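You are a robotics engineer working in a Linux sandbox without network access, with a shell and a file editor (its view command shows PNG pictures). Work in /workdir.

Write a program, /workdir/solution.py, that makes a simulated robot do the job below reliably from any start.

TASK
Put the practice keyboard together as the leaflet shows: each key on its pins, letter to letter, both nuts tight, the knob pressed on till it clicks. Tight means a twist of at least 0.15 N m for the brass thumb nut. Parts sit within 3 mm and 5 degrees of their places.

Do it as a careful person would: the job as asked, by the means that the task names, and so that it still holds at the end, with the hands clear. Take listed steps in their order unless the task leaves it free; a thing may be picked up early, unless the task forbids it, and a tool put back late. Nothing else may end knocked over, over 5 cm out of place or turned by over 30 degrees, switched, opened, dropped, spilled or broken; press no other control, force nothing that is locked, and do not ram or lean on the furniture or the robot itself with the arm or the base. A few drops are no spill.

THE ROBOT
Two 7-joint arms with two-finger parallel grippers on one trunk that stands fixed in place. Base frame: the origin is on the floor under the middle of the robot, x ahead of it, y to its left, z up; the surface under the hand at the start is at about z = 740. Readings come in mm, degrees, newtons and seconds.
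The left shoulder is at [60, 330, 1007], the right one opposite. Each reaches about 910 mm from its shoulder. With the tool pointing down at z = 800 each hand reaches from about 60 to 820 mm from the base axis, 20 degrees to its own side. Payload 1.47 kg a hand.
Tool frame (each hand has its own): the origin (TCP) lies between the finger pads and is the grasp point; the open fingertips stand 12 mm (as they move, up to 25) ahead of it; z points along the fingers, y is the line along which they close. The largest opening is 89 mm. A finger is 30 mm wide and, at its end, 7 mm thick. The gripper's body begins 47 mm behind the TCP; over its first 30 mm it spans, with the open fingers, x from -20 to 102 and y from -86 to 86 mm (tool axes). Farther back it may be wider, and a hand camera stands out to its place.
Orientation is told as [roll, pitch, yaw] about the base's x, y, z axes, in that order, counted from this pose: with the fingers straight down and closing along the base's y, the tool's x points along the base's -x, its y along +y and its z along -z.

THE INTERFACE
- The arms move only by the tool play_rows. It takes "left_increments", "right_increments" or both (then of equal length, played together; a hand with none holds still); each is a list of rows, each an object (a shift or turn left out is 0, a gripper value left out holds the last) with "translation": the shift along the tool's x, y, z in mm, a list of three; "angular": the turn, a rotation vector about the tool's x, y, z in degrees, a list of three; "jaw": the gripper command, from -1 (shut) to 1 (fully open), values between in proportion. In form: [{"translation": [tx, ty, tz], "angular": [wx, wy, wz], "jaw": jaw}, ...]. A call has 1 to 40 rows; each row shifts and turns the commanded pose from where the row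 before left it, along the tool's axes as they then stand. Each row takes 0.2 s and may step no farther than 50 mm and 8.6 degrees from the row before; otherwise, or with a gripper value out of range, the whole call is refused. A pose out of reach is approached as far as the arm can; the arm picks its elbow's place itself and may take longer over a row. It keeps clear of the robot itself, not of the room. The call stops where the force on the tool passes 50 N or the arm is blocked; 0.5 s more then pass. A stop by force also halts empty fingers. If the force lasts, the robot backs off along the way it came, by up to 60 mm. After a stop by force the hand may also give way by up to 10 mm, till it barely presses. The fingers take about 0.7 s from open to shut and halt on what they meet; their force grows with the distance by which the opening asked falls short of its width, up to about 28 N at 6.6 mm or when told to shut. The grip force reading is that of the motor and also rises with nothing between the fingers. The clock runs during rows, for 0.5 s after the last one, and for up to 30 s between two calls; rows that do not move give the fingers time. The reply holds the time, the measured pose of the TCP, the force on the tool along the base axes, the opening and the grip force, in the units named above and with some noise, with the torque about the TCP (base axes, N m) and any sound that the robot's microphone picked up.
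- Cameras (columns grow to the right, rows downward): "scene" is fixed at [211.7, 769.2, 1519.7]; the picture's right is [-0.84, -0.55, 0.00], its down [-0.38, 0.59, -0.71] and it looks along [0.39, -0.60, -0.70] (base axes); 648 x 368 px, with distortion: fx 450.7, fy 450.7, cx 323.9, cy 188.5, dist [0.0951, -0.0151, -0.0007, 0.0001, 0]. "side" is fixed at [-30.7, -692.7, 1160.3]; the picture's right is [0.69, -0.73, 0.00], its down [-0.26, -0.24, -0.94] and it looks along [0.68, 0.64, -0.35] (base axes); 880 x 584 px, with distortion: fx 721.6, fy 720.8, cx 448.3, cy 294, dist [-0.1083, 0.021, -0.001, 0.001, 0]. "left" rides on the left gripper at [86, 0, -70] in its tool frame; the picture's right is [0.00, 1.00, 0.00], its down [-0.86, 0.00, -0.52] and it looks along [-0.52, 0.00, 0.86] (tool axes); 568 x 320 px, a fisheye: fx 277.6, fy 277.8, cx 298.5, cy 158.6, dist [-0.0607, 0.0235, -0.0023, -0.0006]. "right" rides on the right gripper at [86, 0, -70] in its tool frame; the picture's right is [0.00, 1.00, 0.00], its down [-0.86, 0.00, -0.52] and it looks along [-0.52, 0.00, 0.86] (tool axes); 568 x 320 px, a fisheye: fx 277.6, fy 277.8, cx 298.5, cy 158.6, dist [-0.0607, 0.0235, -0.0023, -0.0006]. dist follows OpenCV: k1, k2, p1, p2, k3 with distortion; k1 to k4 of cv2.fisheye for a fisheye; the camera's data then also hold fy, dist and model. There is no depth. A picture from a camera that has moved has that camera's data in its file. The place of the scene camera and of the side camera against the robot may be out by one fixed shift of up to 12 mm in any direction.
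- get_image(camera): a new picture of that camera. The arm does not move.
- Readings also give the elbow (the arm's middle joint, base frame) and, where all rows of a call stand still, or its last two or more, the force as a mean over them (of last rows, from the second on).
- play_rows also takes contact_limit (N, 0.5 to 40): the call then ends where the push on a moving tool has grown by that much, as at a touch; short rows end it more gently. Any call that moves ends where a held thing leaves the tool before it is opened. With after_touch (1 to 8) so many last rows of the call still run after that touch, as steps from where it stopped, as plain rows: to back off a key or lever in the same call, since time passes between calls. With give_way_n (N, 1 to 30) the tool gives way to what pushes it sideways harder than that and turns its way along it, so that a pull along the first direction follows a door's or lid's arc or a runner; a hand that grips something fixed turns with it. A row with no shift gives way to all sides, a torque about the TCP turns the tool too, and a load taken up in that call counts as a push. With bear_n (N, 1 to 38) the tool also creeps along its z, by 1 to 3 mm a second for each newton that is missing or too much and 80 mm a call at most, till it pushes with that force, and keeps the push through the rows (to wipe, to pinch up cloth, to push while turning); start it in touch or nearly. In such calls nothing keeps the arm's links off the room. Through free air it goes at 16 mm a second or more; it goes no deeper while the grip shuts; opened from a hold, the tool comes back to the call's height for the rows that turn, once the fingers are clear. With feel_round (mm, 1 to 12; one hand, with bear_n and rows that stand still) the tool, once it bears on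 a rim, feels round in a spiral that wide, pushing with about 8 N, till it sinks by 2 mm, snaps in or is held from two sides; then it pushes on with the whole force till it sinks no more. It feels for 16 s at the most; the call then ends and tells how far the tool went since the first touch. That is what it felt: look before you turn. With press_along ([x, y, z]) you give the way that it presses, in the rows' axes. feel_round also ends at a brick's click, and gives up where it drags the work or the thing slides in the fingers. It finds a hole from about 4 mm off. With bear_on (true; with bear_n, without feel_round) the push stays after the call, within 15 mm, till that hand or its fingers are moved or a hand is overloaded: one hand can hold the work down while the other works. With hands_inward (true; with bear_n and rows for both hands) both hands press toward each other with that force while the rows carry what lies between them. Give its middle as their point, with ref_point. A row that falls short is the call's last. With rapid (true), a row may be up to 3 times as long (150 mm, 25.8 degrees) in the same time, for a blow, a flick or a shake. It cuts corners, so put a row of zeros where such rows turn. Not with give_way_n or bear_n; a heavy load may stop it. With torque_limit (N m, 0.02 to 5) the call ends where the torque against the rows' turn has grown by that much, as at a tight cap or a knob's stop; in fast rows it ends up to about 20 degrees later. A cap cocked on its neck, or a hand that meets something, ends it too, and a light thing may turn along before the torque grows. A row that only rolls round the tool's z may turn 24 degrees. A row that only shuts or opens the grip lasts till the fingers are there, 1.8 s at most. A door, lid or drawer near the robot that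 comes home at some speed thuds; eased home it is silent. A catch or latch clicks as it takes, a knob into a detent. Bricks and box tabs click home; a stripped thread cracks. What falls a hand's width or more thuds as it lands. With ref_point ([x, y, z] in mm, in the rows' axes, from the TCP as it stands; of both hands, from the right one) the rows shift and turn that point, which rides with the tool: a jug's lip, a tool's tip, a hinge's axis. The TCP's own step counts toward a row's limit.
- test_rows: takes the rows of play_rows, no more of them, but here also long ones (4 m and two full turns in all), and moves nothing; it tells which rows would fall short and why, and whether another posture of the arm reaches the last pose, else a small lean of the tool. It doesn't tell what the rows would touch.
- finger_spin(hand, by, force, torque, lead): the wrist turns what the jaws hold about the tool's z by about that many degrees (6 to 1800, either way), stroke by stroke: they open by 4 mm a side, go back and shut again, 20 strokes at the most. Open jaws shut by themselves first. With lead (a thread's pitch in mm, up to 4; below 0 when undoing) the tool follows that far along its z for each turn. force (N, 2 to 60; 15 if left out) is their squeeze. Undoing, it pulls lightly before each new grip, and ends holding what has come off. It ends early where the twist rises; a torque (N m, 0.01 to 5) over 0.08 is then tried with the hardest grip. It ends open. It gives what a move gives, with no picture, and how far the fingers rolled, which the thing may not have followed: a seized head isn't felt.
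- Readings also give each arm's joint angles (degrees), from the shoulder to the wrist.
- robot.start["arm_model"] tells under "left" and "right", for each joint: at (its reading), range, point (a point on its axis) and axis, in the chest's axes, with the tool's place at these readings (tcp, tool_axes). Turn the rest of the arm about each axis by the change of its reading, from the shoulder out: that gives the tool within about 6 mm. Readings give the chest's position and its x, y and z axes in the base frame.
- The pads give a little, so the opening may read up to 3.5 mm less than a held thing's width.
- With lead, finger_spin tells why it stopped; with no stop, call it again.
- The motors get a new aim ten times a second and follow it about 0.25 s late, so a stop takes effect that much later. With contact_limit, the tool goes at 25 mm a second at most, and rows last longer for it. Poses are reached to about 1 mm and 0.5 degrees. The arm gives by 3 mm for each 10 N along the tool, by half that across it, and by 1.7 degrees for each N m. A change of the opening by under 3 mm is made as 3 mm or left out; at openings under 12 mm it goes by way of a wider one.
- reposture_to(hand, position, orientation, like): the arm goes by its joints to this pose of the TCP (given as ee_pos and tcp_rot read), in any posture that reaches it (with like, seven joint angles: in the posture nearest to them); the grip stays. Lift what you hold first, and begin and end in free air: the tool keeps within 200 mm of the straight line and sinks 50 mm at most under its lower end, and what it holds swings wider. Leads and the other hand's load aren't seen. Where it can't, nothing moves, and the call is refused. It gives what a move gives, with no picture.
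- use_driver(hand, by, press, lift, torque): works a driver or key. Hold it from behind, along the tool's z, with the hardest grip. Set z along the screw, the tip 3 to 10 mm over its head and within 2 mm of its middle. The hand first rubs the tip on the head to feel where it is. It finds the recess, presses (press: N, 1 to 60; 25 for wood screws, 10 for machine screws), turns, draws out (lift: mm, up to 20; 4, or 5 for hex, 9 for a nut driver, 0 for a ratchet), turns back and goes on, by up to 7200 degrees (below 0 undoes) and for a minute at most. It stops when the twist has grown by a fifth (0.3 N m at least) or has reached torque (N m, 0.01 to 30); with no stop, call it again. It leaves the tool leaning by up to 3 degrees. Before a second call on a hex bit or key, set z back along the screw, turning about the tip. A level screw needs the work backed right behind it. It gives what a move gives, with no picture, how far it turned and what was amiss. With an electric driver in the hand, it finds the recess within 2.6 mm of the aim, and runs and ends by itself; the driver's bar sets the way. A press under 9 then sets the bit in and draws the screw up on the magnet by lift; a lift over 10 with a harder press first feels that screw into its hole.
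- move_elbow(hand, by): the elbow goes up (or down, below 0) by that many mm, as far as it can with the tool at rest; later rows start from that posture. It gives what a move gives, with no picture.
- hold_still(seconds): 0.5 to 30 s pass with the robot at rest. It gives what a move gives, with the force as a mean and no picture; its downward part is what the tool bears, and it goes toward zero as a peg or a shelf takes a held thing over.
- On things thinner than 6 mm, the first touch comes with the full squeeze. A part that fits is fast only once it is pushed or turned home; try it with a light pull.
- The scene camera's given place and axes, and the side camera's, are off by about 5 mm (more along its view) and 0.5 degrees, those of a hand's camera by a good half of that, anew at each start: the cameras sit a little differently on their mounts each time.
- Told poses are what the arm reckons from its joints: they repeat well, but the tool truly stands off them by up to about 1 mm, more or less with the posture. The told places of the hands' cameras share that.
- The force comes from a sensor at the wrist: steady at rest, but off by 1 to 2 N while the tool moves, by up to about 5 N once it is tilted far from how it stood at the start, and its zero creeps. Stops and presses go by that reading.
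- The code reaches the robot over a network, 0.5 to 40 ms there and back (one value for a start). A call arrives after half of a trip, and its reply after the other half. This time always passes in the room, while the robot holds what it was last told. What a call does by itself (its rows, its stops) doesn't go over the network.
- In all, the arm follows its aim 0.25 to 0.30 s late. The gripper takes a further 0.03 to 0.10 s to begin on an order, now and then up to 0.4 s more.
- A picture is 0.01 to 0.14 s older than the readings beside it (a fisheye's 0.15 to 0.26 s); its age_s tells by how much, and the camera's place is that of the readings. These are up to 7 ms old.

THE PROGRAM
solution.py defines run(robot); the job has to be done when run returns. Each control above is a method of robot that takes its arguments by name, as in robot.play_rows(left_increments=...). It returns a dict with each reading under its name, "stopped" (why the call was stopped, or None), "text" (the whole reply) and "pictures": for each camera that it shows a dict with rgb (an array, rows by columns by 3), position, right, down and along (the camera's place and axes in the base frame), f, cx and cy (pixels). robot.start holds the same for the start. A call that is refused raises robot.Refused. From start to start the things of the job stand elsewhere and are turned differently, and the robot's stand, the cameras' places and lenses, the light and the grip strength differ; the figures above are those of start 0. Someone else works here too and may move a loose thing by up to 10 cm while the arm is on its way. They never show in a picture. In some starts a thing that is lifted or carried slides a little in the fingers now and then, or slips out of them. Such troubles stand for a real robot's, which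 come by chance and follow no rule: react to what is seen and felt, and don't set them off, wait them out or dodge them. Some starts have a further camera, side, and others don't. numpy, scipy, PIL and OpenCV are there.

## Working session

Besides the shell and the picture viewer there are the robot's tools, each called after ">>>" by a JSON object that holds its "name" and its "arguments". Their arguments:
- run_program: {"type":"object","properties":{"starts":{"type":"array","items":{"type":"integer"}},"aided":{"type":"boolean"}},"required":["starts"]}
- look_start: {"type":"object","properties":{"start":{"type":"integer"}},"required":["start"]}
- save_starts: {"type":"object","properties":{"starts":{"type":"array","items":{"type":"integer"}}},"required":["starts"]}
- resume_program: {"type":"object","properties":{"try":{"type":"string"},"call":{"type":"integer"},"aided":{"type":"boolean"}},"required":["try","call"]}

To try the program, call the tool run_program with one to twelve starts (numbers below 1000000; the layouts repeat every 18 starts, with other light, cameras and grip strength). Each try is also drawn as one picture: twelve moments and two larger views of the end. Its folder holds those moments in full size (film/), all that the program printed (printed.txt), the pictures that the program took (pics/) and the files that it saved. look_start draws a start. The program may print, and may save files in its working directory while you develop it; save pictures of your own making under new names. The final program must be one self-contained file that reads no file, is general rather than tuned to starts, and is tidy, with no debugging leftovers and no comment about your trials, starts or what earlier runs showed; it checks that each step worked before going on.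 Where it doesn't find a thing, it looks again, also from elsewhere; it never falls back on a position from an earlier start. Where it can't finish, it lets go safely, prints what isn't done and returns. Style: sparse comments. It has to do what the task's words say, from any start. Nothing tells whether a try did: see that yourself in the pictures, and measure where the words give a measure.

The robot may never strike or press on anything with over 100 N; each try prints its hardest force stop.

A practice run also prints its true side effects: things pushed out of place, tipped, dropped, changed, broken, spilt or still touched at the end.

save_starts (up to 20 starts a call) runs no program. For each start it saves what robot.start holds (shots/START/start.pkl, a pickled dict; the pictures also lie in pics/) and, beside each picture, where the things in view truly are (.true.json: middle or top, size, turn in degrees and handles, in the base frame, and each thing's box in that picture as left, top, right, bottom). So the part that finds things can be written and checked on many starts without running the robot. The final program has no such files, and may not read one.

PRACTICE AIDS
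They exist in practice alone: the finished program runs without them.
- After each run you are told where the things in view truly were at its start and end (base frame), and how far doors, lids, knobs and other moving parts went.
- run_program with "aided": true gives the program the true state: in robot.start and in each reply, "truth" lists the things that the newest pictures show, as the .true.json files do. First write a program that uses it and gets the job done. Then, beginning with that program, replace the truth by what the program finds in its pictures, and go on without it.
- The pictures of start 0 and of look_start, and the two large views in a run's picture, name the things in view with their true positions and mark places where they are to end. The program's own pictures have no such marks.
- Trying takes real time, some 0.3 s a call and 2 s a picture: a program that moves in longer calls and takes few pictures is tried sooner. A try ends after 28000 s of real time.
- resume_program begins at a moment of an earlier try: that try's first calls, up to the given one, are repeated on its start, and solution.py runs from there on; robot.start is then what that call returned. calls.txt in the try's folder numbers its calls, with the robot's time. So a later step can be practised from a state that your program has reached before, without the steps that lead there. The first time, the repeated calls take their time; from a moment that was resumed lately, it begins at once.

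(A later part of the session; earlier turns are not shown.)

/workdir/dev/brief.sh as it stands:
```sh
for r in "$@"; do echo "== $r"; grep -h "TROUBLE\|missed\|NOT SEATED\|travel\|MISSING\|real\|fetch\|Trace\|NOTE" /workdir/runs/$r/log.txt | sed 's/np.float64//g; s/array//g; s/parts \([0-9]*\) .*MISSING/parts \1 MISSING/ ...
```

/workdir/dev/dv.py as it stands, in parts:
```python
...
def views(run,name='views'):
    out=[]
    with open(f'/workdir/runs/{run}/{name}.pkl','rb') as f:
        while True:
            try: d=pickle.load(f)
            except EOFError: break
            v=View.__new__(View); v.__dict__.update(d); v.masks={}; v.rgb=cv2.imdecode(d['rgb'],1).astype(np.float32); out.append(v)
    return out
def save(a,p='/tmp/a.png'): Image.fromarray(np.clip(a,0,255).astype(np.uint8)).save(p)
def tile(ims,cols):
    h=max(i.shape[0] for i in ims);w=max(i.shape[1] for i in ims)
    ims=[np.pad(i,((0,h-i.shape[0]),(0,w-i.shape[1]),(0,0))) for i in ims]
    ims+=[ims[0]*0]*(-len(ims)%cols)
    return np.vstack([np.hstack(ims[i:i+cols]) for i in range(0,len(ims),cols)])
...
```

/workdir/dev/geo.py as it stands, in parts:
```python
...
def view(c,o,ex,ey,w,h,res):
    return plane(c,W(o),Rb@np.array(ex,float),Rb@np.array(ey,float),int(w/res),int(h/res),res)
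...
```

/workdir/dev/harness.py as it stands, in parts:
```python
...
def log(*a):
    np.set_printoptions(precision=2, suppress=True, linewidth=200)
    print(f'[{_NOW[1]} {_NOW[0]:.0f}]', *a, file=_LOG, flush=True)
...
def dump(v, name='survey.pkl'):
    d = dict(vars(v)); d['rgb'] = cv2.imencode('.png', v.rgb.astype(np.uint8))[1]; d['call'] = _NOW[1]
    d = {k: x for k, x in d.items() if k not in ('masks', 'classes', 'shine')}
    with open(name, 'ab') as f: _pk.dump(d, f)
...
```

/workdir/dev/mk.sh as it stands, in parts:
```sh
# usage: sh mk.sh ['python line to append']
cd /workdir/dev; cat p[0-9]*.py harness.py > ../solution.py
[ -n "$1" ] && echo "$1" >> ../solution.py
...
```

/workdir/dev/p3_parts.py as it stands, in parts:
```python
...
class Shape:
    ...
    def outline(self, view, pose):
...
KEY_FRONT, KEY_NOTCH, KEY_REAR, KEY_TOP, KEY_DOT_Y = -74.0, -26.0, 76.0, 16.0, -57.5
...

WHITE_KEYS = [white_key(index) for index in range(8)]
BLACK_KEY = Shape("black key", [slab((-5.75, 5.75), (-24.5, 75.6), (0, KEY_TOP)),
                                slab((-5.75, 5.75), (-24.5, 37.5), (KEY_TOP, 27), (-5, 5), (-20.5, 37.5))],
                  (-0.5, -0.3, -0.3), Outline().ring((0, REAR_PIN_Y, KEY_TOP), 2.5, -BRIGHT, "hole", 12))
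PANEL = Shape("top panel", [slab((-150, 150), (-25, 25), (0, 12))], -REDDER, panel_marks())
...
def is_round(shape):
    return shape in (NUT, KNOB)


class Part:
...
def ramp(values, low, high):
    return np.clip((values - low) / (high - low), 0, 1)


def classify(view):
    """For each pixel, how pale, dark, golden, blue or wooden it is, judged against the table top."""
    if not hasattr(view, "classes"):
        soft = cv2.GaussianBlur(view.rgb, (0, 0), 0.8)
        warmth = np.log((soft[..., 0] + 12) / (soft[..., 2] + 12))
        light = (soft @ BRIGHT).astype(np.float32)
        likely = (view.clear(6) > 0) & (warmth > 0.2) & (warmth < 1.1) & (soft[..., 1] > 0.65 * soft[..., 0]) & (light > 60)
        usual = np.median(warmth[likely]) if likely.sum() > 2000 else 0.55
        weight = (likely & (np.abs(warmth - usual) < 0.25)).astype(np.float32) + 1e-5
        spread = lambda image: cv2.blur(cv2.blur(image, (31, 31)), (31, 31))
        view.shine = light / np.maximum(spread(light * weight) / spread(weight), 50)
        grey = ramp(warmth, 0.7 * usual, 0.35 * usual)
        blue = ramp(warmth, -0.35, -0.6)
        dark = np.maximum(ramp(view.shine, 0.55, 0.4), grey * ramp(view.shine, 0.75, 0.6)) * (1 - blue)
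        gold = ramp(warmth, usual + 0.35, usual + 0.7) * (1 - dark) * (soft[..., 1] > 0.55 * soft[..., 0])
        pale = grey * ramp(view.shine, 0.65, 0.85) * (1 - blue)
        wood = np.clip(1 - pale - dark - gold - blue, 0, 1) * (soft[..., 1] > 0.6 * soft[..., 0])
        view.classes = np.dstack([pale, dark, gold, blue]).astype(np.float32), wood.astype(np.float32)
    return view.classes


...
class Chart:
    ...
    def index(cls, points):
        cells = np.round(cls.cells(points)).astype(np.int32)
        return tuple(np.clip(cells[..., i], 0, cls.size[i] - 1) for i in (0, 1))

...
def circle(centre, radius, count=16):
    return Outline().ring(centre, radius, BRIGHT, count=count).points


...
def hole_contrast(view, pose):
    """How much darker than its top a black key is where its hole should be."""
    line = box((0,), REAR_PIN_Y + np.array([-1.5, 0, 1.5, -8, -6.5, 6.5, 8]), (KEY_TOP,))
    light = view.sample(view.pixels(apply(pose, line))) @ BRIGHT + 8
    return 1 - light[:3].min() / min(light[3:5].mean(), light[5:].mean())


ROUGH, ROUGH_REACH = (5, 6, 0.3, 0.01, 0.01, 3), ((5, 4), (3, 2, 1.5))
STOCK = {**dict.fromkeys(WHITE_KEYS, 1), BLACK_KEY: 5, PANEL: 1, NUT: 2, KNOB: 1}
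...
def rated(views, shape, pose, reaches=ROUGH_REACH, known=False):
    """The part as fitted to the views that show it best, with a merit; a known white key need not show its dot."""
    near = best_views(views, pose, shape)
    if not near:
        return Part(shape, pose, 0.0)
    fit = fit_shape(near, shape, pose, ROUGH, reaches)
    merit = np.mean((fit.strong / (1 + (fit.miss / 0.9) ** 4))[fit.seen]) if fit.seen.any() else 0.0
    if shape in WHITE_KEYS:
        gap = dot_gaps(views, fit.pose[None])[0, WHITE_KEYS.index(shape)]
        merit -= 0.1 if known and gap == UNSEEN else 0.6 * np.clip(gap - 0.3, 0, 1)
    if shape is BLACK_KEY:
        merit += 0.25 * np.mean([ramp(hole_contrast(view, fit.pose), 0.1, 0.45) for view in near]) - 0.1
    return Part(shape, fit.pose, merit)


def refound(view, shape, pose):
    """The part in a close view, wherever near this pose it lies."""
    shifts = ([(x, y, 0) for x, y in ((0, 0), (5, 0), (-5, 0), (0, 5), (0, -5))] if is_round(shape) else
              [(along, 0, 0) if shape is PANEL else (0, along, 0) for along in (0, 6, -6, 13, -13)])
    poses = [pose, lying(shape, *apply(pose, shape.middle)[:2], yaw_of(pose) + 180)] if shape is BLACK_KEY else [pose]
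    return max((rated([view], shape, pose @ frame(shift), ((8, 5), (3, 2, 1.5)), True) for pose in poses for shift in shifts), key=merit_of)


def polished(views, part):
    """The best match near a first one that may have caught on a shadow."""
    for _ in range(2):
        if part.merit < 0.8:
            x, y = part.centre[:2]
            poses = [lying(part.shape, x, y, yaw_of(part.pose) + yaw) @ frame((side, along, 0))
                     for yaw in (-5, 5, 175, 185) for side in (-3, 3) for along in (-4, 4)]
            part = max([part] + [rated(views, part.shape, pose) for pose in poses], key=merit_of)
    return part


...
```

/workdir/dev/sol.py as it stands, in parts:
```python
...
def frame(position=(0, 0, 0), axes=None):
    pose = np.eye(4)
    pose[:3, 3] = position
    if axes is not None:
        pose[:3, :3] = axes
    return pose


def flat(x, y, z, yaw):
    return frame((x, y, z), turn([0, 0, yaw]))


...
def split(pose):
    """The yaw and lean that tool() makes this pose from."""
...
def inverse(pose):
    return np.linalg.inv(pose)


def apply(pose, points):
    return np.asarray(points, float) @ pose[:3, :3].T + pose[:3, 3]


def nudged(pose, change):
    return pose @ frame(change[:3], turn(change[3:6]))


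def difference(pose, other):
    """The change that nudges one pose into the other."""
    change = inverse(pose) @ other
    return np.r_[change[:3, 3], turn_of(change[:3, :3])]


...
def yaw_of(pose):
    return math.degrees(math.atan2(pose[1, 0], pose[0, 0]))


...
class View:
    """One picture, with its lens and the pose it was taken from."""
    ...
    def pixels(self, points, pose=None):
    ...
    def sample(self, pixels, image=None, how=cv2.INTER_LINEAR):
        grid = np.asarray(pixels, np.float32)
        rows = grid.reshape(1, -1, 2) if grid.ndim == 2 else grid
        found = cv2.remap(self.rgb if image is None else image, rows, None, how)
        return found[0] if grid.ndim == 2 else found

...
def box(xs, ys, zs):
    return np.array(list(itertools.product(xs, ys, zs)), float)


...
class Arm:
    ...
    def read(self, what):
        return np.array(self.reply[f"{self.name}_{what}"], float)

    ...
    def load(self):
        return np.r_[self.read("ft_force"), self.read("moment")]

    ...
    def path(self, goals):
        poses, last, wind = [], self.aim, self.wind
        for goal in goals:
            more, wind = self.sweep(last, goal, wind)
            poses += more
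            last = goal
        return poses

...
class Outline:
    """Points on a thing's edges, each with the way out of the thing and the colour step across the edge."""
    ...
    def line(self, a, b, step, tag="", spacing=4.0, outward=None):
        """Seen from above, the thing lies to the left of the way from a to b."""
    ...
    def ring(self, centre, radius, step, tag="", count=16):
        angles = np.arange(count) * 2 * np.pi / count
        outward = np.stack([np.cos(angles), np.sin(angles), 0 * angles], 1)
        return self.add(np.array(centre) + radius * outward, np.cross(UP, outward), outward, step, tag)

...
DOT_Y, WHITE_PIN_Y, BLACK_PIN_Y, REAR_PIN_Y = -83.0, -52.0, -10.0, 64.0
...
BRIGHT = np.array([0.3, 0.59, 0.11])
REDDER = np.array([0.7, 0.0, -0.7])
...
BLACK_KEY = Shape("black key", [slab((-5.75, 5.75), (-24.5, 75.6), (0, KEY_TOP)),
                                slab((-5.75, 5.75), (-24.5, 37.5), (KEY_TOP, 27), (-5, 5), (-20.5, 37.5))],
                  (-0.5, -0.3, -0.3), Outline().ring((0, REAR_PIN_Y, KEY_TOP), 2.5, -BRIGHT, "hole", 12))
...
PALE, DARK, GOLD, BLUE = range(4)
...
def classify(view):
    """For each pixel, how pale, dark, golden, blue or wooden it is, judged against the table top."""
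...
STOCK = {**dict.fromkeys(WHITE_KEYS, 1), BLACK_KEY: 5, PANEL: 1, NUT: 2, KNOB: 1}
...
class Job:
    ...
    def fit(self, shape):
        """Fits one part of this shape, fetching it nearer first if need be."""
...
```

View /tmp/a.png

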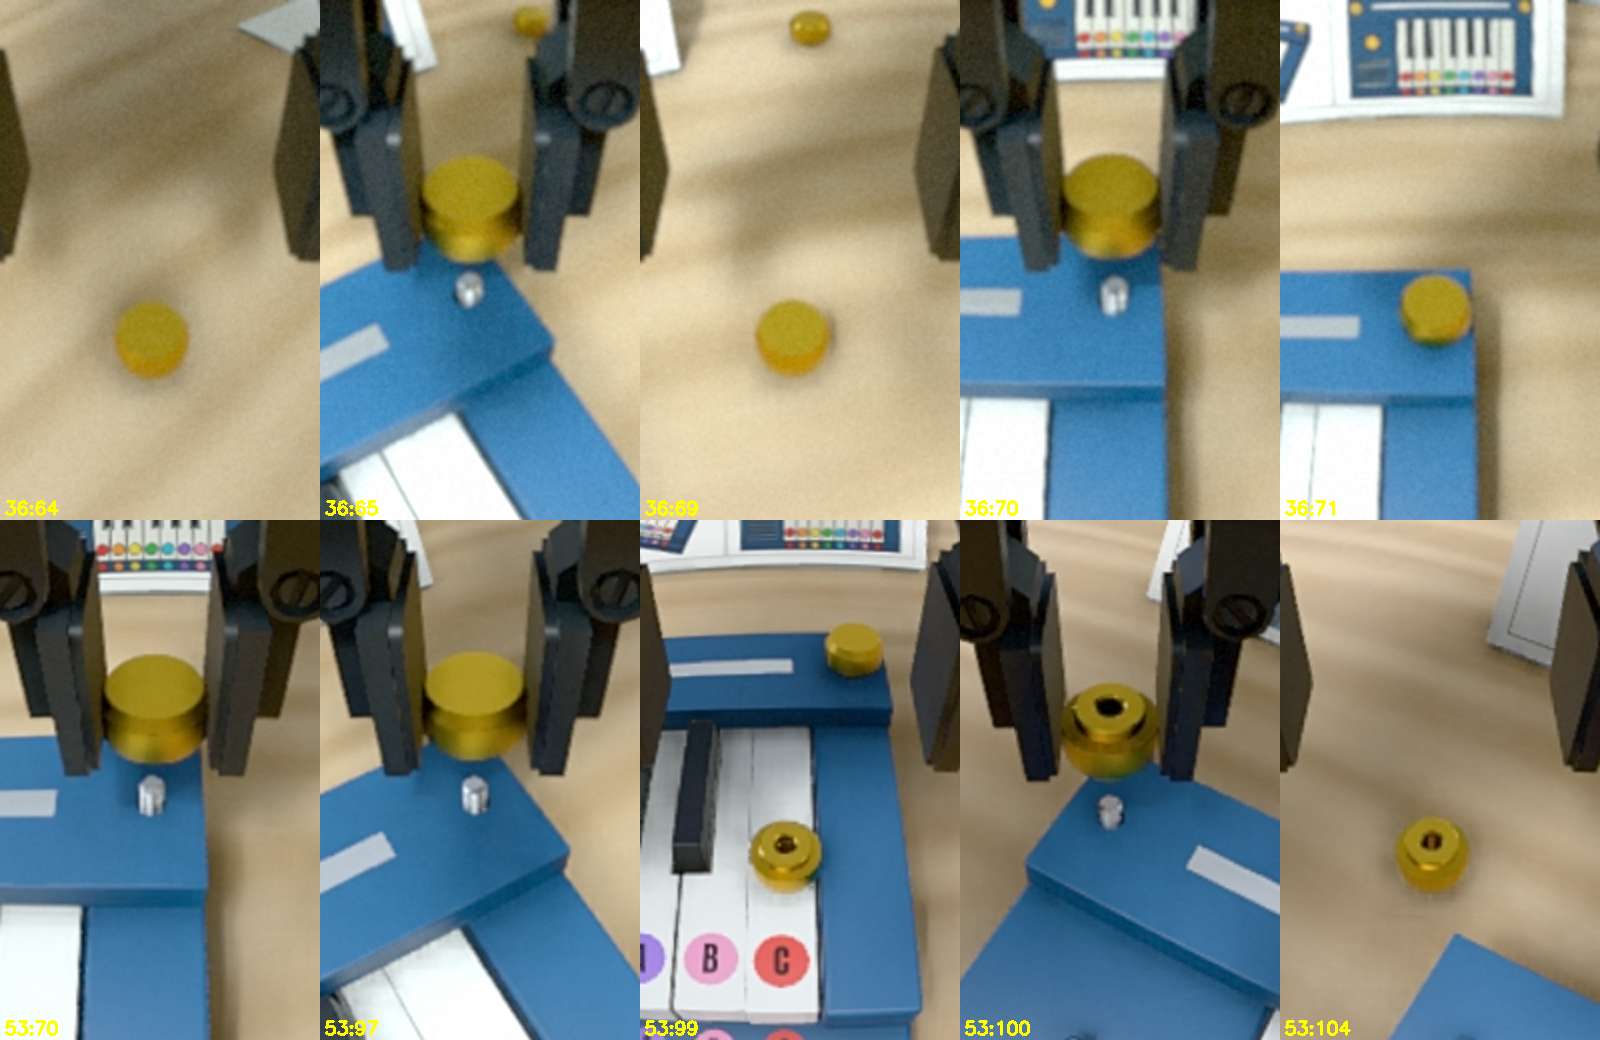

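```bash
cd /workdir; ls runs | tr '\n' ' '; echo; for r in runs/01[0-4]_*; do grep -H -B3 "left the tool\|slipped" $r/log.txt | grep "TROUBLE\|take\|gripped" | sed 's/np.float64//g; s/array//g; s/runs.//; s/.log.txt//; s/the commanded pose is now the measured one//; s/  */ /g' | cut -c1-200; done
```

```text
002_start0 003_start0 004_start0 005_start0 006_start18 006_start20 006_start24 006_start30 007_start0 008_start0 008_start30 009_start30 010_start1 010_start7 011_start2 011_start3 012_start10 012_start11 012_start12 012_start4 012_start5 012_start6 012_start8 012_start9 013_start11 013_start12 013_start13 013_start14 013_start15 013_start16 013_start17 013_start9 014_start36 014_start37 014_start38 014_start39 014_start41 014_start43 014_start46 014_start47 014_start49 014_start50 014_start51 014_start53 
013_start11-[53 81] take black key ((0.97), ([ 0.08, -0.04, 0.06, 0. , -0. , -0.17]))
013_start11-[56 85] gripped 0.0 11.9 [-0.17 -0.31 0.51 0.3 -0. -0.22]
013_start11:[57 86] TROUBLE the black key slipped [ 459.3 -228.7 790.6]
013_start12-[454 683] take top panel ((0.99), ([ 0.29, 1.14, 0.41, 0. , -0. , -0.08]))
013_start12-[457 687] gripped 0.0 50.2 [-0.03 0.17 0.65 -0.3 0. -0.01]
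013_start12:[459 690] TROUBLE the left arm was stopped: stopped in row 4 (left hand): the held thing left the tool; [764.9 216.5 853.9]
013_start15:[483 737] TROUBLE the nut slipped [639.1 -46.2 836.2]
013_start15:[485 741] TROUBLE the right arm was stopped: stopped in row 2 (right hand): the held thing left the tool; [646.3 -50.9 869.2]
014_start43-[377 614] take top panel ((0.99), ([ 2.48, 0.4 , 0.75, 0. , -0. , 0.1 ]))
014_start43-[380 618] gripped 0.0 50.0 [ 0.61 0.29 0.17 0.07 -0.1 0.1 ]
014_start43:[381 619] TROUBLE the left arm was stopped: stopped in row 2 (left hand): the held thing left the tool; [734.3 55.7 780.8]
014_start49-[307 479] take B ((0.96), ([ 0.07, -1.05, 0.18, 0. , -0. , 0.01]))
014_start49-[310 483] gripped 0.0 22.4 [ 0.48 -0.77 1.32 0.3 0. 0.11]
014_start49:[312 485] TROUBLE the right arm was stopped: stopped in row 6 (right hand): the held thing left the tool; [398.1 -34.3 844.6]
014_start49-[362 548] take high C ((0.98), ([ 0.21, -0.04, 0.25, -0. , 0. , -0.08]))
014_start49-[365 552] gripped 0.0 22.8 [-1.1 2.11 0.35 -0.2 -0.2 -0.24]
014_start49:[367 554] TROUBLE the left arm was stopped: stopped in row 4 (left hand): the held thing left the tool; [641.5 233.8 862. ]
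014_start50-[221 329] take E ((0.96), ([ 0.5 , -0.73, -0.06, -0. , -0. , -0.1 ]))
014_start50-[224 333] gripped 0.0 22.4 [-0.41 -0.22 -0.12 -0.1 0.1 0.01]
014_start50:[226 337] TROUBLE the left arm was stopped: stopped in row 15 (left hand): the held thing left the tool; [487.5 139.5 847.4]
014_start53-[122 198] take black key ((0.81), ([ 0.35, -0.67, 0.52, 0. , 0. , -0.6 ]))
014_start53-[125 203] gripped 0.0 12.0 [-0.08 0.2 -0.6 0.1 0.2 0.01]
014_start53:[127 205] TROUBLE the right arm was stopped: stopped in row 5 (right hand): the held thing left the tool; [ 619.7 -137.9 876.3]
014_start53-[412 660] take nut ((0.88), ([ 0.05, 0.45, -0.13, 0. , 0. , -0.11])) ((0.54), ([-2.13, 0.45, 0.05, -0. , -0. , 0.09]))
014_start53-[415 664] gripped 0.0 23.9 [-0.25 -0.03 -0.1 -0.1 -0.1 0.13]
014_start53:[416 665] TROUBLE the right arm was stopped: stopped in row 2 (right hand): the held thing left the tool; [ 597.1 -195. 781.1]
```

```bash
cd /workdir; cat > /tmp/nuts.py <<'E'
import sys,glob,re,gzip,pickle; sys.path.insert(0,'/workdir/dev')
from dv import *
for r in sorted(glob.glob('/workdir/runs/01[1-4]_*')):
    L=open(r+'/log.txt').read().split('\n'); C={int(l.split()[0]):l for l in open(r+'/mycalls.txt')}
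    S=sorted((int(re.findall(r'state_(\d+)',f)[0]),f) for f in glob.glob(r+'/state_*.pkl'))
    for i,l in enumerate(L):
        if '] stud' in l:
            n=int(l.split()[0][1:]); d=L[i+1]; k=int(d.split()[0][1:])
            nxt=[x for x in L[i+2:i+20] if 'spun' in x or 'TROUBLE' in x][:1]
            base=pickle.load(gzip.open([f for c,f in S if c<=n][-1]))['base']
            V=[v for v in views(os.path.basename(r)) if v.call==n][0]
            bx=[x for x in L[i-4:i] if '] base' in x][-1]; x=np.array(re.findall(r'\[([^\]]*)\]',bx)[1].split(),float)
            base=nudged(base,x)
            pos=np.array(re.findall(r'\[([^\]]*)\]',C[k])[0].split(','),float); F=np.array(re.findall(r'\[([^\]]*)\]',C[k])[2].split(','),float)
            p=apply(inverse(base),pos); f=base[:3,:3].T@F
            print(os.path.basename(r),V.hand[0],round(split(V.tool)[0]-yaw_of(base)),p[:2],'F',f,d.split()[2:4],l.split(']',1)[1][6:22], 'FELL' if nxt and 'nothing' in nxt[0] else '')
E
python3 /tmp/nuts.py
```

```text
013_start12 l 120 [135.67  63.42] F [-0.7  0.1  0.5] ['down', '6.3'] [-1.41 -0.7 ] 18 
013_start12 l 105 [134.22  64.39] F [ 1.17  3.51 -2.4 ] ['down', '5.8'] [-1.08 -0.03] 28 
013_start12 l 59 [-137.46   63.43] F [-0.   0.3  0.5] ['down', '5.3'] [-0.25 -0.5 ] 24 
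013_start15 r 90 [134.26  64.83] F [ 0.7 -0.1  2.7] ['down', '9.1'] [-2.    0.34] 25 Traceback (most recent call last):
  File "/tmp/nuts.py", line 14, in <module>
    pos=np.array(re.findall(r'\[([^\]]*)\]',C[k])[0].split(','),float); F=np.array(re.findall(r'\[([^\]]*)\]',C[k])[2].split(','),float)
                 ~~~~~~~~~~~~~~~~~~~~~~~~~~~~~~~~^^^
IndexError: list index out of range
```

```bash
cd /workdir; python3 - <<'E'
s=open('/tmp/nuts.py').read()
s=s.replace("n=int(l.split()[0][1:]); d=L[i+1]; k=int(d.split()[0][1:])","n=int(l.split()[0][1:]); d=L[i+1]; k=int(d.split()[0][1:])\n            if ' down ' not in d or 'get_image' in C[k]: continue")
s=s.replace("pos=np.array(re.findall","C[k]=re.sub(r'\\{.*?\\}','',C[k])\n            if len(re.findall(r'\\[([^\\]]*)\\]',C[k]))<3: continue\n            pos=np.array(re.findall")
open('/tmp/nuts.py','w').write(s)
E
python3 /tmp/nuts.py
```

```text
013_start12 l 120 [135.67  63.42] F [-0.7  0.1  0.5] ['down', '6.3'] [-1.41 -0.7 ] 18 
013_start12 l 105 [134.22  64.39] F [ 1.17  3.51 -2.4 ] ['down', '5.8'] [-1.08 -0.03] 28 
013_start12 l 59 [-137.46   63.43] F [-0.   0.3  0.5] ['down', '5.3'] [-0.25 -0.5 ] 24 
013_start15 r 90 [134.26  64.83] F [ 0.7 -0.1  2.7] ['down', '9.1'] [-2.    0.34] 25 
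013_start16 r 60 [135.06  63.07] F [0.4 0.8 0.6] ['down', '5.6'] [-1.5  -0.96] 23 
013_start16 l 59 [-137.82   64.65] F [ 0.2  0.9 -2.4] ['down', '5.7'] [-0.73  0.32] 24 
013_start9 r 75 [134.95  62.34] F [0.6 0.8 0. ] ['down', '5.9'] [-1.33 -0.48] 25 
013_start9 l 105 [-137.2    64.36] F [ 0.1  1.  -1.7] ['down', '6.2'] [-1.03 -0.88] 21 
014_start36 r 60 [134.36  62.15] F [0.  0.3 0.2] ['down', '7.6'] [-1.66 -1.03] 16 
014_start36 r 91 [134.07  63.79] F [ 0.2 -0.5 -0.4] ['down', '5.7'] [-0.72 -0.26] 26 
014_start38 r 90 [134.59  63.96] F [ 0.12  2.9  -3.2 ] ['down', '5.7'] [-0.93  0.1 ] 26 
014_start38 l 60 [-138.95   63.5 ] F [-0.38  0.91  0.4 ] ['down', '6.8'] [-0.27  0.31] 26 
014_start39 r 90 [134.64  60.7 ] F [0.1 0.2 0.3] ['down', '7.7'] [-1.72 -0.48] 23 FELL
014_start39 r 60 [134.34  62.73] F [-0.3  0.6  0.4] ['down', '5.8'] [-0.65 -0.52] 25 
014_start41 r 61 [135.64  64.14] F [ 0.8  2.9 -3.9] ['down', '5.9'] [-1.17 -0.8 ] 25 FELL
014_start41 r 90 [134.08  64.43] F [-0.11  0.6   0.1 ] ['down', '7.7'] [-0.87 -0.29] 25 
014_start41 r 60 [134.03  63.37] F [-0.   0.3 -0.7] ['down', '7.6'] [-0.35 -0.44] 23 
014_start41 r 75 [133.92  63.93] F [-0.51  0.69 -0.5 ] ['down', '7.8'] [-0.81 -0.55] 32 
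014_start41 r 75 [134.57  63.08] F [-0.61  0.99 -0.9 ] ['down', '7.3'] [-0.98 -0.5 ] 32 
014_start43 r 60 [133.07  62.83] F [ 0.5 -0.4  0.5] ['down', '5.2'] [-1.37  0.05] 27 
014_start43 l 105 [-137.64   64.17] F [-0.5  1.2  1.4] ['down', '5.9'] [-0.62 -0.62] 22 
014_start46 r 61 [135.01  65.05] F [-0.2 -0.2  0.5] ['down', '5.9'] [-1.06 -0.27] 24 
014_start47 l 120 [133.92  66.01] F [-0.79  4.1  -0.1 ] ['down', '7.5'] [-0.42 -1.05] 21 
014_start47 l 60 [-137.99   64.1 ] F [-0.31  0.9   1.  ] ['down', '6.2'] [-0.25 -0.12] 16 
014_start49 r 60 [133.83  61.68] F [0.1 0.1 0.8] ['down', '6.0'] [-1.05 -0.44] 30 
014_start49 l 105 [-137.41   64.16] F [-0.11  1.1   0.7 ] ['down', '6.4'] [-1.01 -0.9 ] 20 
014_start53 r 90 [134.45  63.39] F [-0.18 -1.6  -2.4 ] ['down', '5.6'] [-0.49 -0.11] 28 FELL
014_start53 r 60 [132.85  63.02] F [ 0.1  0.5 -0.2] ['down', '5.8'] [-1.1   0.28] 29 
014_start53 l 120 [-137.29   62.39] F [-0.  -0.1  0.5] ['down', '8.9'] [-1.41  0.06] 17 
014_start53 l 120 [-138.39   63.6 ] F [ 0.1 -0.   0.8] ['down', '7.9'] [-1.33  0.13] 20 
014_start53 l 120 [-137.43   62.08] F [ 0.1 -0.   0.7] ['down', '8.1'] [-1.41  0.22] 19 
```

```bash
cd /workdir; cat > /tmp/bk.py <<'E'
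import sys,glob,re,gzip,pickle; sys.path.insert(0,'/workdir/dev')
from dv import *
out=[]
for r in sorted(glob.glob('/workdir/runs/01[3-4]_*')):
    L=open(r+'/log.txt').read().split('\n'); V=views(os.path.basename(r))
    S=sorted((int(re.findall(r'state_(\d+)',f)[0]),f) for f in glob.glob(r+'/state_*.pkl'))
    spot=None
    for i,l in enumerate(L):
        if '] checkpoint' in l: spot=None; pend=None
        if '] fetch ' in l:
            g=re.findall(r'\[([^\]]*)\]',l); pend=flat(*np.array(g[-1].split(),float),float(l.split()[-1]))
        if '] laid' in l and pend is not None: spot=pend
        if '] plan ' in l: centre=np.array(re.findall(r'\[([^\]]*)\]',l)[1].split(),float)
        if '] take ' in l:
            name=l.split('] take ')[1].split(' (')[0]
            n=int(l.split()[0][1:]); k=[j for j,v in enumerate(V) if v.call==n][0]
            st=pickle.load(gzip.open([f for c,f in S if c<=n][-1]))
            poses=[p['pose'] for p in st['parts'][0] if p['shape']==name]+([spot] if spot is not None else [])
            shape={s.name:s for s in STOCK}[name]
            if not poses: continue
            pose=min(poses,key=lambda p:np.linalg.norm(apply(p,shape.middle)-centre))
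            if np.linalg.norm(apply(pose,shape.middle)-centre)>5: print('?',r,n); continue
            v=V[k]; d=dict(vars(v)); d['rgb']=v.rgb.astype(np.uint8)
            out.append((os.path.basename(r),k,name,pose,d,'TROUBLE' in L[i+1],spot is not None))
pickle.dump(out,open('/tmp/takes.pkl','wb')); print(len(out), sum(o[5] for o in out))
for o in out:
    if o[5]: print(o[0],o[1],o[2],o[6])
E
python3 /tmp/bk.py; ls -la /tmp/takes.pkl
```

```text
? /workdir/runs/014_start37 124
? /workdir/runs/014_start37 137
? /workdir/runs/014_start37 150
? /workdir/runs/014_start37 163
? /workdir/runs/014_start46 117
359 8
014_start37 47 black key True
014_start41 60 top panel False
014_start46 29 black key False
014_start51 28 black key False
014_start51 29 black key False
014_start51 30 black key False
014_start51 31 black key False
014_start51 32 black key False
-rw-r--r-- 1 agent agent 196128425 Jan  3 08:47 /tmp/takes.pkl
```

```bash
cd /workdir; cat > /tmp/bk2.py <<'E'
import sys; sys.path.insert(0,'/workdir/dev')
from dv import *
T=pickle.load(open('/tmp/takes.pkl','rb'))
def mk(d):
    v=View.__new__(View); v.__dict__.update(d); v.masks={}; v.rgb=v.rgb.astype(np.float32); return v
B=[t for t in T if t[2]=='black key']
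sel=[t for t in B if t[5]][:3]+B[::8][:15]
ims=[]
for r,k,name,pose,d,tr,sp in sel:
    v=mk(d); px=v.pixels(apply(pose,BLACK_KEY.corners)); c=np.clip(px.mean(0),(90,90),(478,230)).astype(int)
    a=255*(v.rgb/255)**0.6; cl=classify(v)[0][...,DARK]
    cut=lambda im: im[c[1]-90:c[1]+90,c[0]-90:c[0]+90][::-1,::-1]
    ims.append(cv2.resize(np.hstack([cut(a),cut(np.dstack([cl]*3)*255)]),None,fx=1.4,fy=1.4))
save(tile(ims,3))
E
python3 /tmp/bk2.py
```

```text
(no output)
```

View /tmp/a.png

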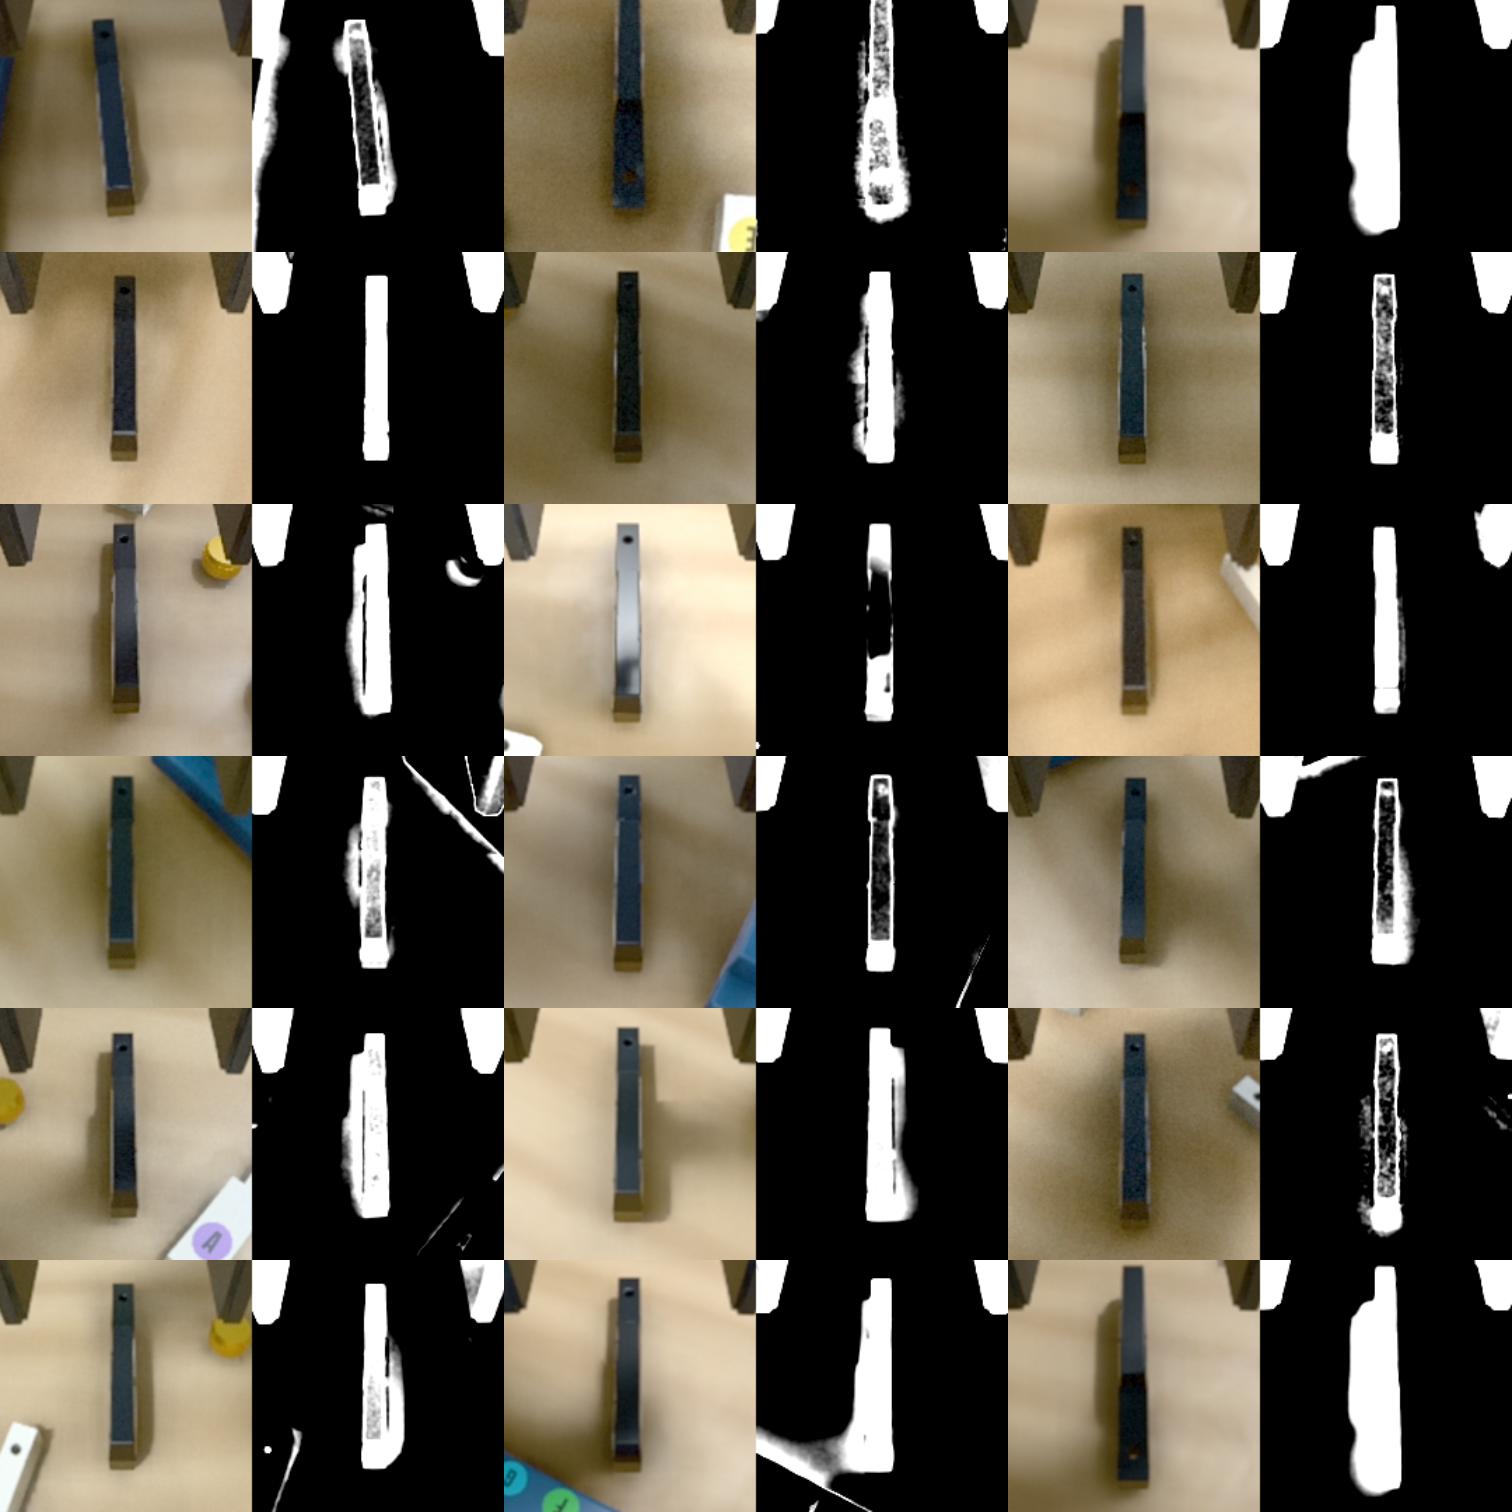

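```bash
cd /workdir/dev; python3 - <<'E'
s=open('p3_parts.py').read()
s=s.replace('''        view.shine = light / np.maximum(spread(light * weight) / spread(weight), 50)
        grey = ramp(warmth, 0.7 * usual, 0.35 * usual)
        blue = ramp(warmth, -0.35, -0.6)
        dark = np.maximum(ramp(view.shine, 0.55, 0.4), grey * ramp(view.shine, 0.75, 0.6)) * (1 - blue)
        gold = ramp(warmth, usual + 0.35, usual + 0.7) * (1 - dark) * (soft[..., 1] > 0.55 * soft[..., 0])
        pale = grey * ramp(view.shine, 0.65, 0.85) * (1 - blue)
        wood = np.clip(1 - pale - dark - gold - blue, 0, 1) * (soft[..., 1] > 0.6 * soft[..., 0])
        view.classes = np.dstack([pale, dark, gold, blue]).astype(np.float32), wood.astype(np.float32)
''','''        shine = light / np.maximum(spread(light * weight) / spread(weight), 50)
        grey = ramp(warmth, 0.7 * usual, 0.35 * usual)
        blue = ramp(warmth, -0.35, -0.6) * ramp(soft[..., 2] - soft[..., 0], 12, 22)
        dark = np.maximum(ramp(shine, 0.55, 0.4), grey * ramp(shine, 0.75, 0.6)) * (1 - blue)
        gold = ramp(warmth, usual + 0.35, usual + 0.7) * (1 - dark) * (soft[..., 1] > 0.55 * soft[..., 0])
        pale = grey * ramp(shine, 0.65, 0.85) * (1 - blue)
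        wood = np.clip(1 - pale - dark - gold - blue, 0, 1) * (soft[..., 1] > 0.6 * soft[..., 0])
        view.classes = np.dstack([pale, dark, gold, blue]).astype(np.float32), wood.astype(np.float32)
        view.cold = ramp(warmth, 0.8 * usual, 0.4 * usual).astype(np.float32)
''')
s=s.replace('''ROUGH, ROUGH_REACH =''','''def cold_top(view, pose):
    """How much colder in colour the top of a black key is than the table beside it."""
    top = np.vstack([box((-3.5, 0, 3.5), np.linspace(-17, 35, 8), (27,)), box((-4, 4), (52, 58, 70), (KEY_TOP,))])
    classify(view)
    cold = lambda points: view.sample(view.pixels(apply(pose, points)), view.cold).mean()
    return cold(top) - min(cold(top + (side, 0, 0)) for side in (-12, 12))


ROUGH, ROUGH_REACH =''')
s=s.replace('''        merit += 0.25 * np.mean([ramp(hole_contrast(view, fit.pose), 0.1, 0.45) for view in near]) - 0.1
''','''        signs = [ramp(cold_top(view, fit.pose), 0.3, 0.9) if known else ramp(hole_contrast(view, fit.pose), 0.1, 0.45) for view in near]
        merit += 0.4 * np.mean(signs) - 0.25 if known else 0.25 * np.mean(signs) - 0.1
''')
a=s.index('def refound'); b=s.index('def polished')
s=s[:a]+'''def refound(view, shape, pose):
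    """The part in a close view, wherever near this pose it lies."""
    if is_round(shape):
        rounds = [[(x, y, 0) for x, y in ((0, 0), (5, 0), (-5, 0), (0, 5), (0, -5))]]
    else:
        rounds = [[(0, along, 0) for along in (0, 6, -6, 13, -13)], list(itertools.product((-6, 0, 6), (-7, 7), (-7, 0, 7)))]
    middle, best = frame(shape.middle), Part(shape, pose, 0.0)
    for starts in rounds:
        if best.merit < 0.75:
            starts = [flat(*((along, side) if shape is PANEL else (side, along)), 0, yaw) for side, along, yaw in starts]
            best = max([best] + [rated([view], shape, pose @ middle @ start @ inverse(middle), ((8, 5), (3, 2, 1.5)), True)
                                 for start in starts], key=merit_of)
    return best


'''+s[b:]
open('p3_parts.py','w').write(s)
h=open('harness.py').read().replace("('masks', 'classes', 'shine')","('masks', 'classes', 'cold')"); open('harness.py','w').write(h)
E
cat > /tmp/bk3.py <<'E'
import sys,time; sys.path.insert(0,'/workdir/dev')
from dv import *
T=pickle.load(open('/tmp/takes.pkl','rb'))
def mk(d):
    v=View.__new__(View); v.__dict__.update(d); v.masks={}; v.rgb=v.rgb.astype(np.float32); return v
B=[t for t in T if t[2]=='black key']; rng=np.random.default_rng(0); M=[]; t0=time.time()
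for r,k,name,pose,d,tr,sp in B:
    v=mk(d); p=refound(v,BLACK_KEY,pose); df=difference(pose,p.pose)
    q=refound(v,BLACK_KEY,p.pose@flat(*rng.uniform(-7,7,2),0,rng.uniform(-7,7))); dq=difference(p.pose,q.pose)
    f=refound(v,BLACK_KEY,p.pose@flat(*rng.choice([-1,1],2)*rng.uniform(25,45,2),0,rng.uniform(-30,30)))
    M.append((p.merit,q.merit,f.merit))
    if p.merit<.7 or np.abs(dq).max()>1 or np.abs(df).max()>3 or (f.merit>.4 and np.abs(difference(p.pose,f.pose)).max()>1.5): print(r,k,sp,np.round(M[-1],2),df[[0,1,5]],dq[[0,1,5]],difference(p.pose,f.pose)[[0,1,5]])
print(len(M),np.percentile(M,(0,5,50,95,100),axis=0),time.time()-t0)
E
python3 /tmp/bk3.py
```

```text
013_start12 29 True [0.92 0.79 0.  ] [0.58 1.18 0.36] [0.2  5.18 0.23] [34.95 35.59 17.15]
013_start9 16 False [0.6 0.6 0. ] [ 0.5  -0.47  0.04] [0.02 0.02 0.01] [-42.28 -39.03 -12.36]
013_start9 19 False [0.45 0.45 0.  ] [ 0.35  0.16 -0.27] [-0.    0.02  0.01] [-26.47 -34.52  -4.29]
013_start9 28 False [0.96 0.83 0.  ] [-0.55  0.21 -0.48] [ 0.01  3.71 -0.  ] [-40.06 -33.78   5.3 ]
013_start9 29 True [0.81 0.8  0.  ] [ 0.61 -4.62 -0.11] [ 0.   -0.02 -0.01] [ 42.26 -36.29  -0.93]
014_start37 42 False [0.75 0.69 0.19] [-0.78  1.01 -0.7 ] [1.23 0.07 1.1 ] [39.53 56.41  7.84]
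014_start37 47 True [0.81 0.81 0.  ] [-4.35 -0.79  5.81] [0.01 0.05 0.  ] [44.17 39.33 28.83]
014_start46 29 False [0.68 0.68 0.01] [-0.02  5.75  0.03] [ 0.    3.86 -0.05] [ 37.43 -27.86  18.85]
014_start46 30 False [0.7  0.71 0.  ] [-0.19  9.92  0.18] [-0.   -0.01 -0.01] [-30.31  25.12  13.27]
014_start46 38 False [0.72 0.68 0.  ] [ 0.17 -2.22 -0.13] [ 1.08 -0.03  0.86] [ 33.54 -37.47  -7.35]
014_start46 39 True [0.73 0.72 0.  ] [ 1.47 -4.35  1.09] [ 0.01  0.24 -0.02] [-38.37  33.59 -21.79]
014_start53 33 True [0.69 0.69 0.  ] [ 0.01 -0.95 -0.2 ] [ 0.   -0.01 -0.01] [-36.28 -28.83  16.  ]
120 [[0.45 0.45 0.  ]
 [0.73 0.71 0.  ]
 [0.84 0.83 0.  ]
 [1.01 1.02 0.07]
 [1.13 1.13 0.39]] 63.62445569038391
```

```bash
cd /workdir/dev; python3 - <<'E'
s=open('p3_parts.py').read()
a=s.index('def cold_top'); b=s.index('ROUGH, ROUGH_REACH =')
s=s[:a]+'''def cold_top(view, pose):
    """How much colder in colour the top of a black key is than what shows beside and beyond it."""
    classify(view)
    cold = lambda points: view.sample(view.pixels(apply(pose, points)), view.cold).mean()
    top = np.vstack([box((-3.5, 0, 3.5), np.linspace(-17, 35, 8), (27,)), box((-4, 4), (52, 58, 70), (KEY_TOP,))])
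    ends = lambda out: np.vstack([box((-3, 0, 3), (-20.5 - out,), (27,)), box((-3, 0, 3), (75.6 + out,), (KEY_TOP,))])
    return (cold(top) - min(cold(top + (side, 0, 0)) for side in (-12, 12)) + cold(ends(-1.8)) - cold(ends(1.8))) / 2


'''+s[b:]
s=s.replace('''WHITE_KEYS = [white_key''','''def black_marks():
    marks = Outline().ring((0, REAR_PIN_Y, KEY_TOP), 2.5, -BRIGHT, "hole", 12)
    return marks.line((-5, -20.5, 27), (5, -20.5, 27), -REDDER, "end", 1.2).line(
        (5.5, 75.6, KEY_TOP), (-5.5, 75.6, KEY_TOP), -REDDER, "end", 1.2)


WHITE_KEYS = [white_key''')
s=s.replace('''(-0.5, -0.3, -0.3), Outline().ring((0, REAR_PIN_Y, KEY_TOP), 2.5, -BRIGHT, "hole", 12))''','''(-0.5, -0.3, -0.3), black_marks())''')
s=s.replace("merit += 0.4 * np.mean(signs) - 0.25 if known","merit += 0.5 * np.mean(signs) - 0.3 if known")
s=s.replace("ramp(cold_top(view, fit.pose), 0.3, 0.9)","ramp(cold_top(view, fit.pose), 0.2, 1.0)")
open('p3_parts.py','w').write(s)
E
cat >> /tmp/bk3.py <<'E'
ims=[]
for r,k,name,pose,d,tr,sp in B:
    if (r[-2:],k) not in [('12',29),('t9',16),('t9',19),('t9',28),('t9',29),('37',42),('46',29),('46',30),('46',38),('46',39),('53',33),('51',28)]: continue
    v=mk(d); p=refound(v,BLACK_KEY,pose); px=v.pixels(apply(p.pose,BLACK_KEY.corners)); c=np.clip(px.mean(0),(45,85),(523,235)).astype(int)
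    a=cv2.resize(255*(v.rgb/255)**0.6,None,fx=3,fy=3,interpolation=cv2.INTER_CUBIC)
    for q in v.pixels(apply(p.pose,BLACK_KEY.outline(v,p.pose).points)): cv2.circle(a,tuple(((q+.5)*3-.5).round().astype(int).tolist()),1,(0,255,0),-1)
    im=np.ascontiguousarray(a[3*c[1]-255:3*c[1]+255,3*c[0]-120:3*c[0]+120][::-1,::-1]); cv2.putText(im,f'{r[-2:]}:{k} {p.merit:.2f}',(4,500),0,.6,(255,255,0),2); ims.append(im)
save(tile(ims,6))
E
python3 /tmp/bk3.py
```

```text
013_start11 29 False [0.69 0.69 0.  ] [ 0.31 -0.94  0.03] [0.01 0.01 0.02] [ 27.7  -39.43   1.52]
013_start12 22 False [0.7 0.7 0. ] [-0.18  0.77  0.27] [-0.01  0.01 -0.02] [ 33.09 -28.97 -24.55]
013_start14 16 False [0.63 0.64 0.  ] [ 0.03  0.66 -0.1 ] [-0. -0. -0.] [ 36.24  30.18 -15.5 ]
013_start14 19 False [0.66 0.65 0.  ] [-0.79 -0.59 -0.34] [ 0.02 -0.05  0.01] [ 36.72 -36.08  18.58]
013_start9 16 False [0.57 0.57 0.  ] [ 0.51 -0.48  0.04] [0.01 0.01 0.  ] [-42.28 -39.03 -12.36]
013_start9 19 False [0.44 0.44 0.  ] [ 0.34  0.16 -0.21] [ 0.    0.   -0.03] [-26.47 -34.52  -4.29]
013_start9 22 False [0.61 0.62 0.  ] [-0.58  0.27 -0.18] [-0.    0.05 -0.  ] [-38.68  41.48  23.81]
013_start9 29 True [0.71 0.71 0.  ] [ 0.61 -4.62 -0.1 ] [-0.   -0.03 -0.01] [ 42.26 -36.29  -0.93]
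014_start37 23 True [0.67 0.66 0.  ] [-0.91 -0.86 -0.02] [-0.05  0.02 -0.05] [-43.9  -28.25  21.12]
014_start37 42 False [0.8  0.79 0.  ] [-0.79  1.15 -0.71] [1.24 0.04 1.12] [38.61 41.74 15.46]
014_start37 47 True [0.88 0.87 0.  ] [-4.33 -0.88  5.81] [-0.01  0.14 -0.01] [44.17 39.33 28.83]
014_start46 29 False [0.55 0.55 0.  ] [-0.04  9.57 -0.06] [-0.   -0.04  0.  ] [ 42.91 -34.19  15.31]
014_start46 30 False [0.52 0.52 0.  ] [-0.16  9.86  0.2 ] [-0.02  0.01 -0.02] [-30.31  25.12  13.27]
014_start46 38 False [0.7  0.68 0.  ] [ 0.19 -2.17 -0.21] [1.12 1.43 0.86] [ 33.54 -37.47  -7.35]
014_start46 39 True [0.81 0.81 0.  ] [ 1.48 -4.04  1.09] [-0.08  0.14 -0.01] [-38.37  33.59 -21.79]
014_start51 16 False [0.63 0.63 0.  ] [ 0.24  0.79 -0.03] [0.04 0.03 0.03] [-39.62 -36.32  28.69]
014_start51 25 False [0.63 0.67 0.  ] [-0.81 -1.7  -0.06] [-0.27 -0.05 -0.23] [-41.92  27.73  14.86]
014_start51 28 False [0.61 0.61 0.  ] [ 0.27  3.1  -0.9 ] [ 0.    0.03 -0.02] [-31.45  28.1   29.5 ]
014_start51 30 False [0.57 0.58 0.  ] [-0.02  3.19 -0.07] [ 0.03 -3.17  0.07] [36.85 29.14  6.61]
014_start51 32 False [0.65 0.61 0.  ] [0.06 3.1  0.01] [-0.06 -0.02  0.  ] [ 33.62 -30.97  28.57]
120 [[0.44 0.44 0.  ]
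 [0.61 0.61 0.  ]
 [0.87 0.87 0.  ]
 [1.02 1.03 0.  ]
 [1.14 1.15 0.19]] 76.45291233062744
```

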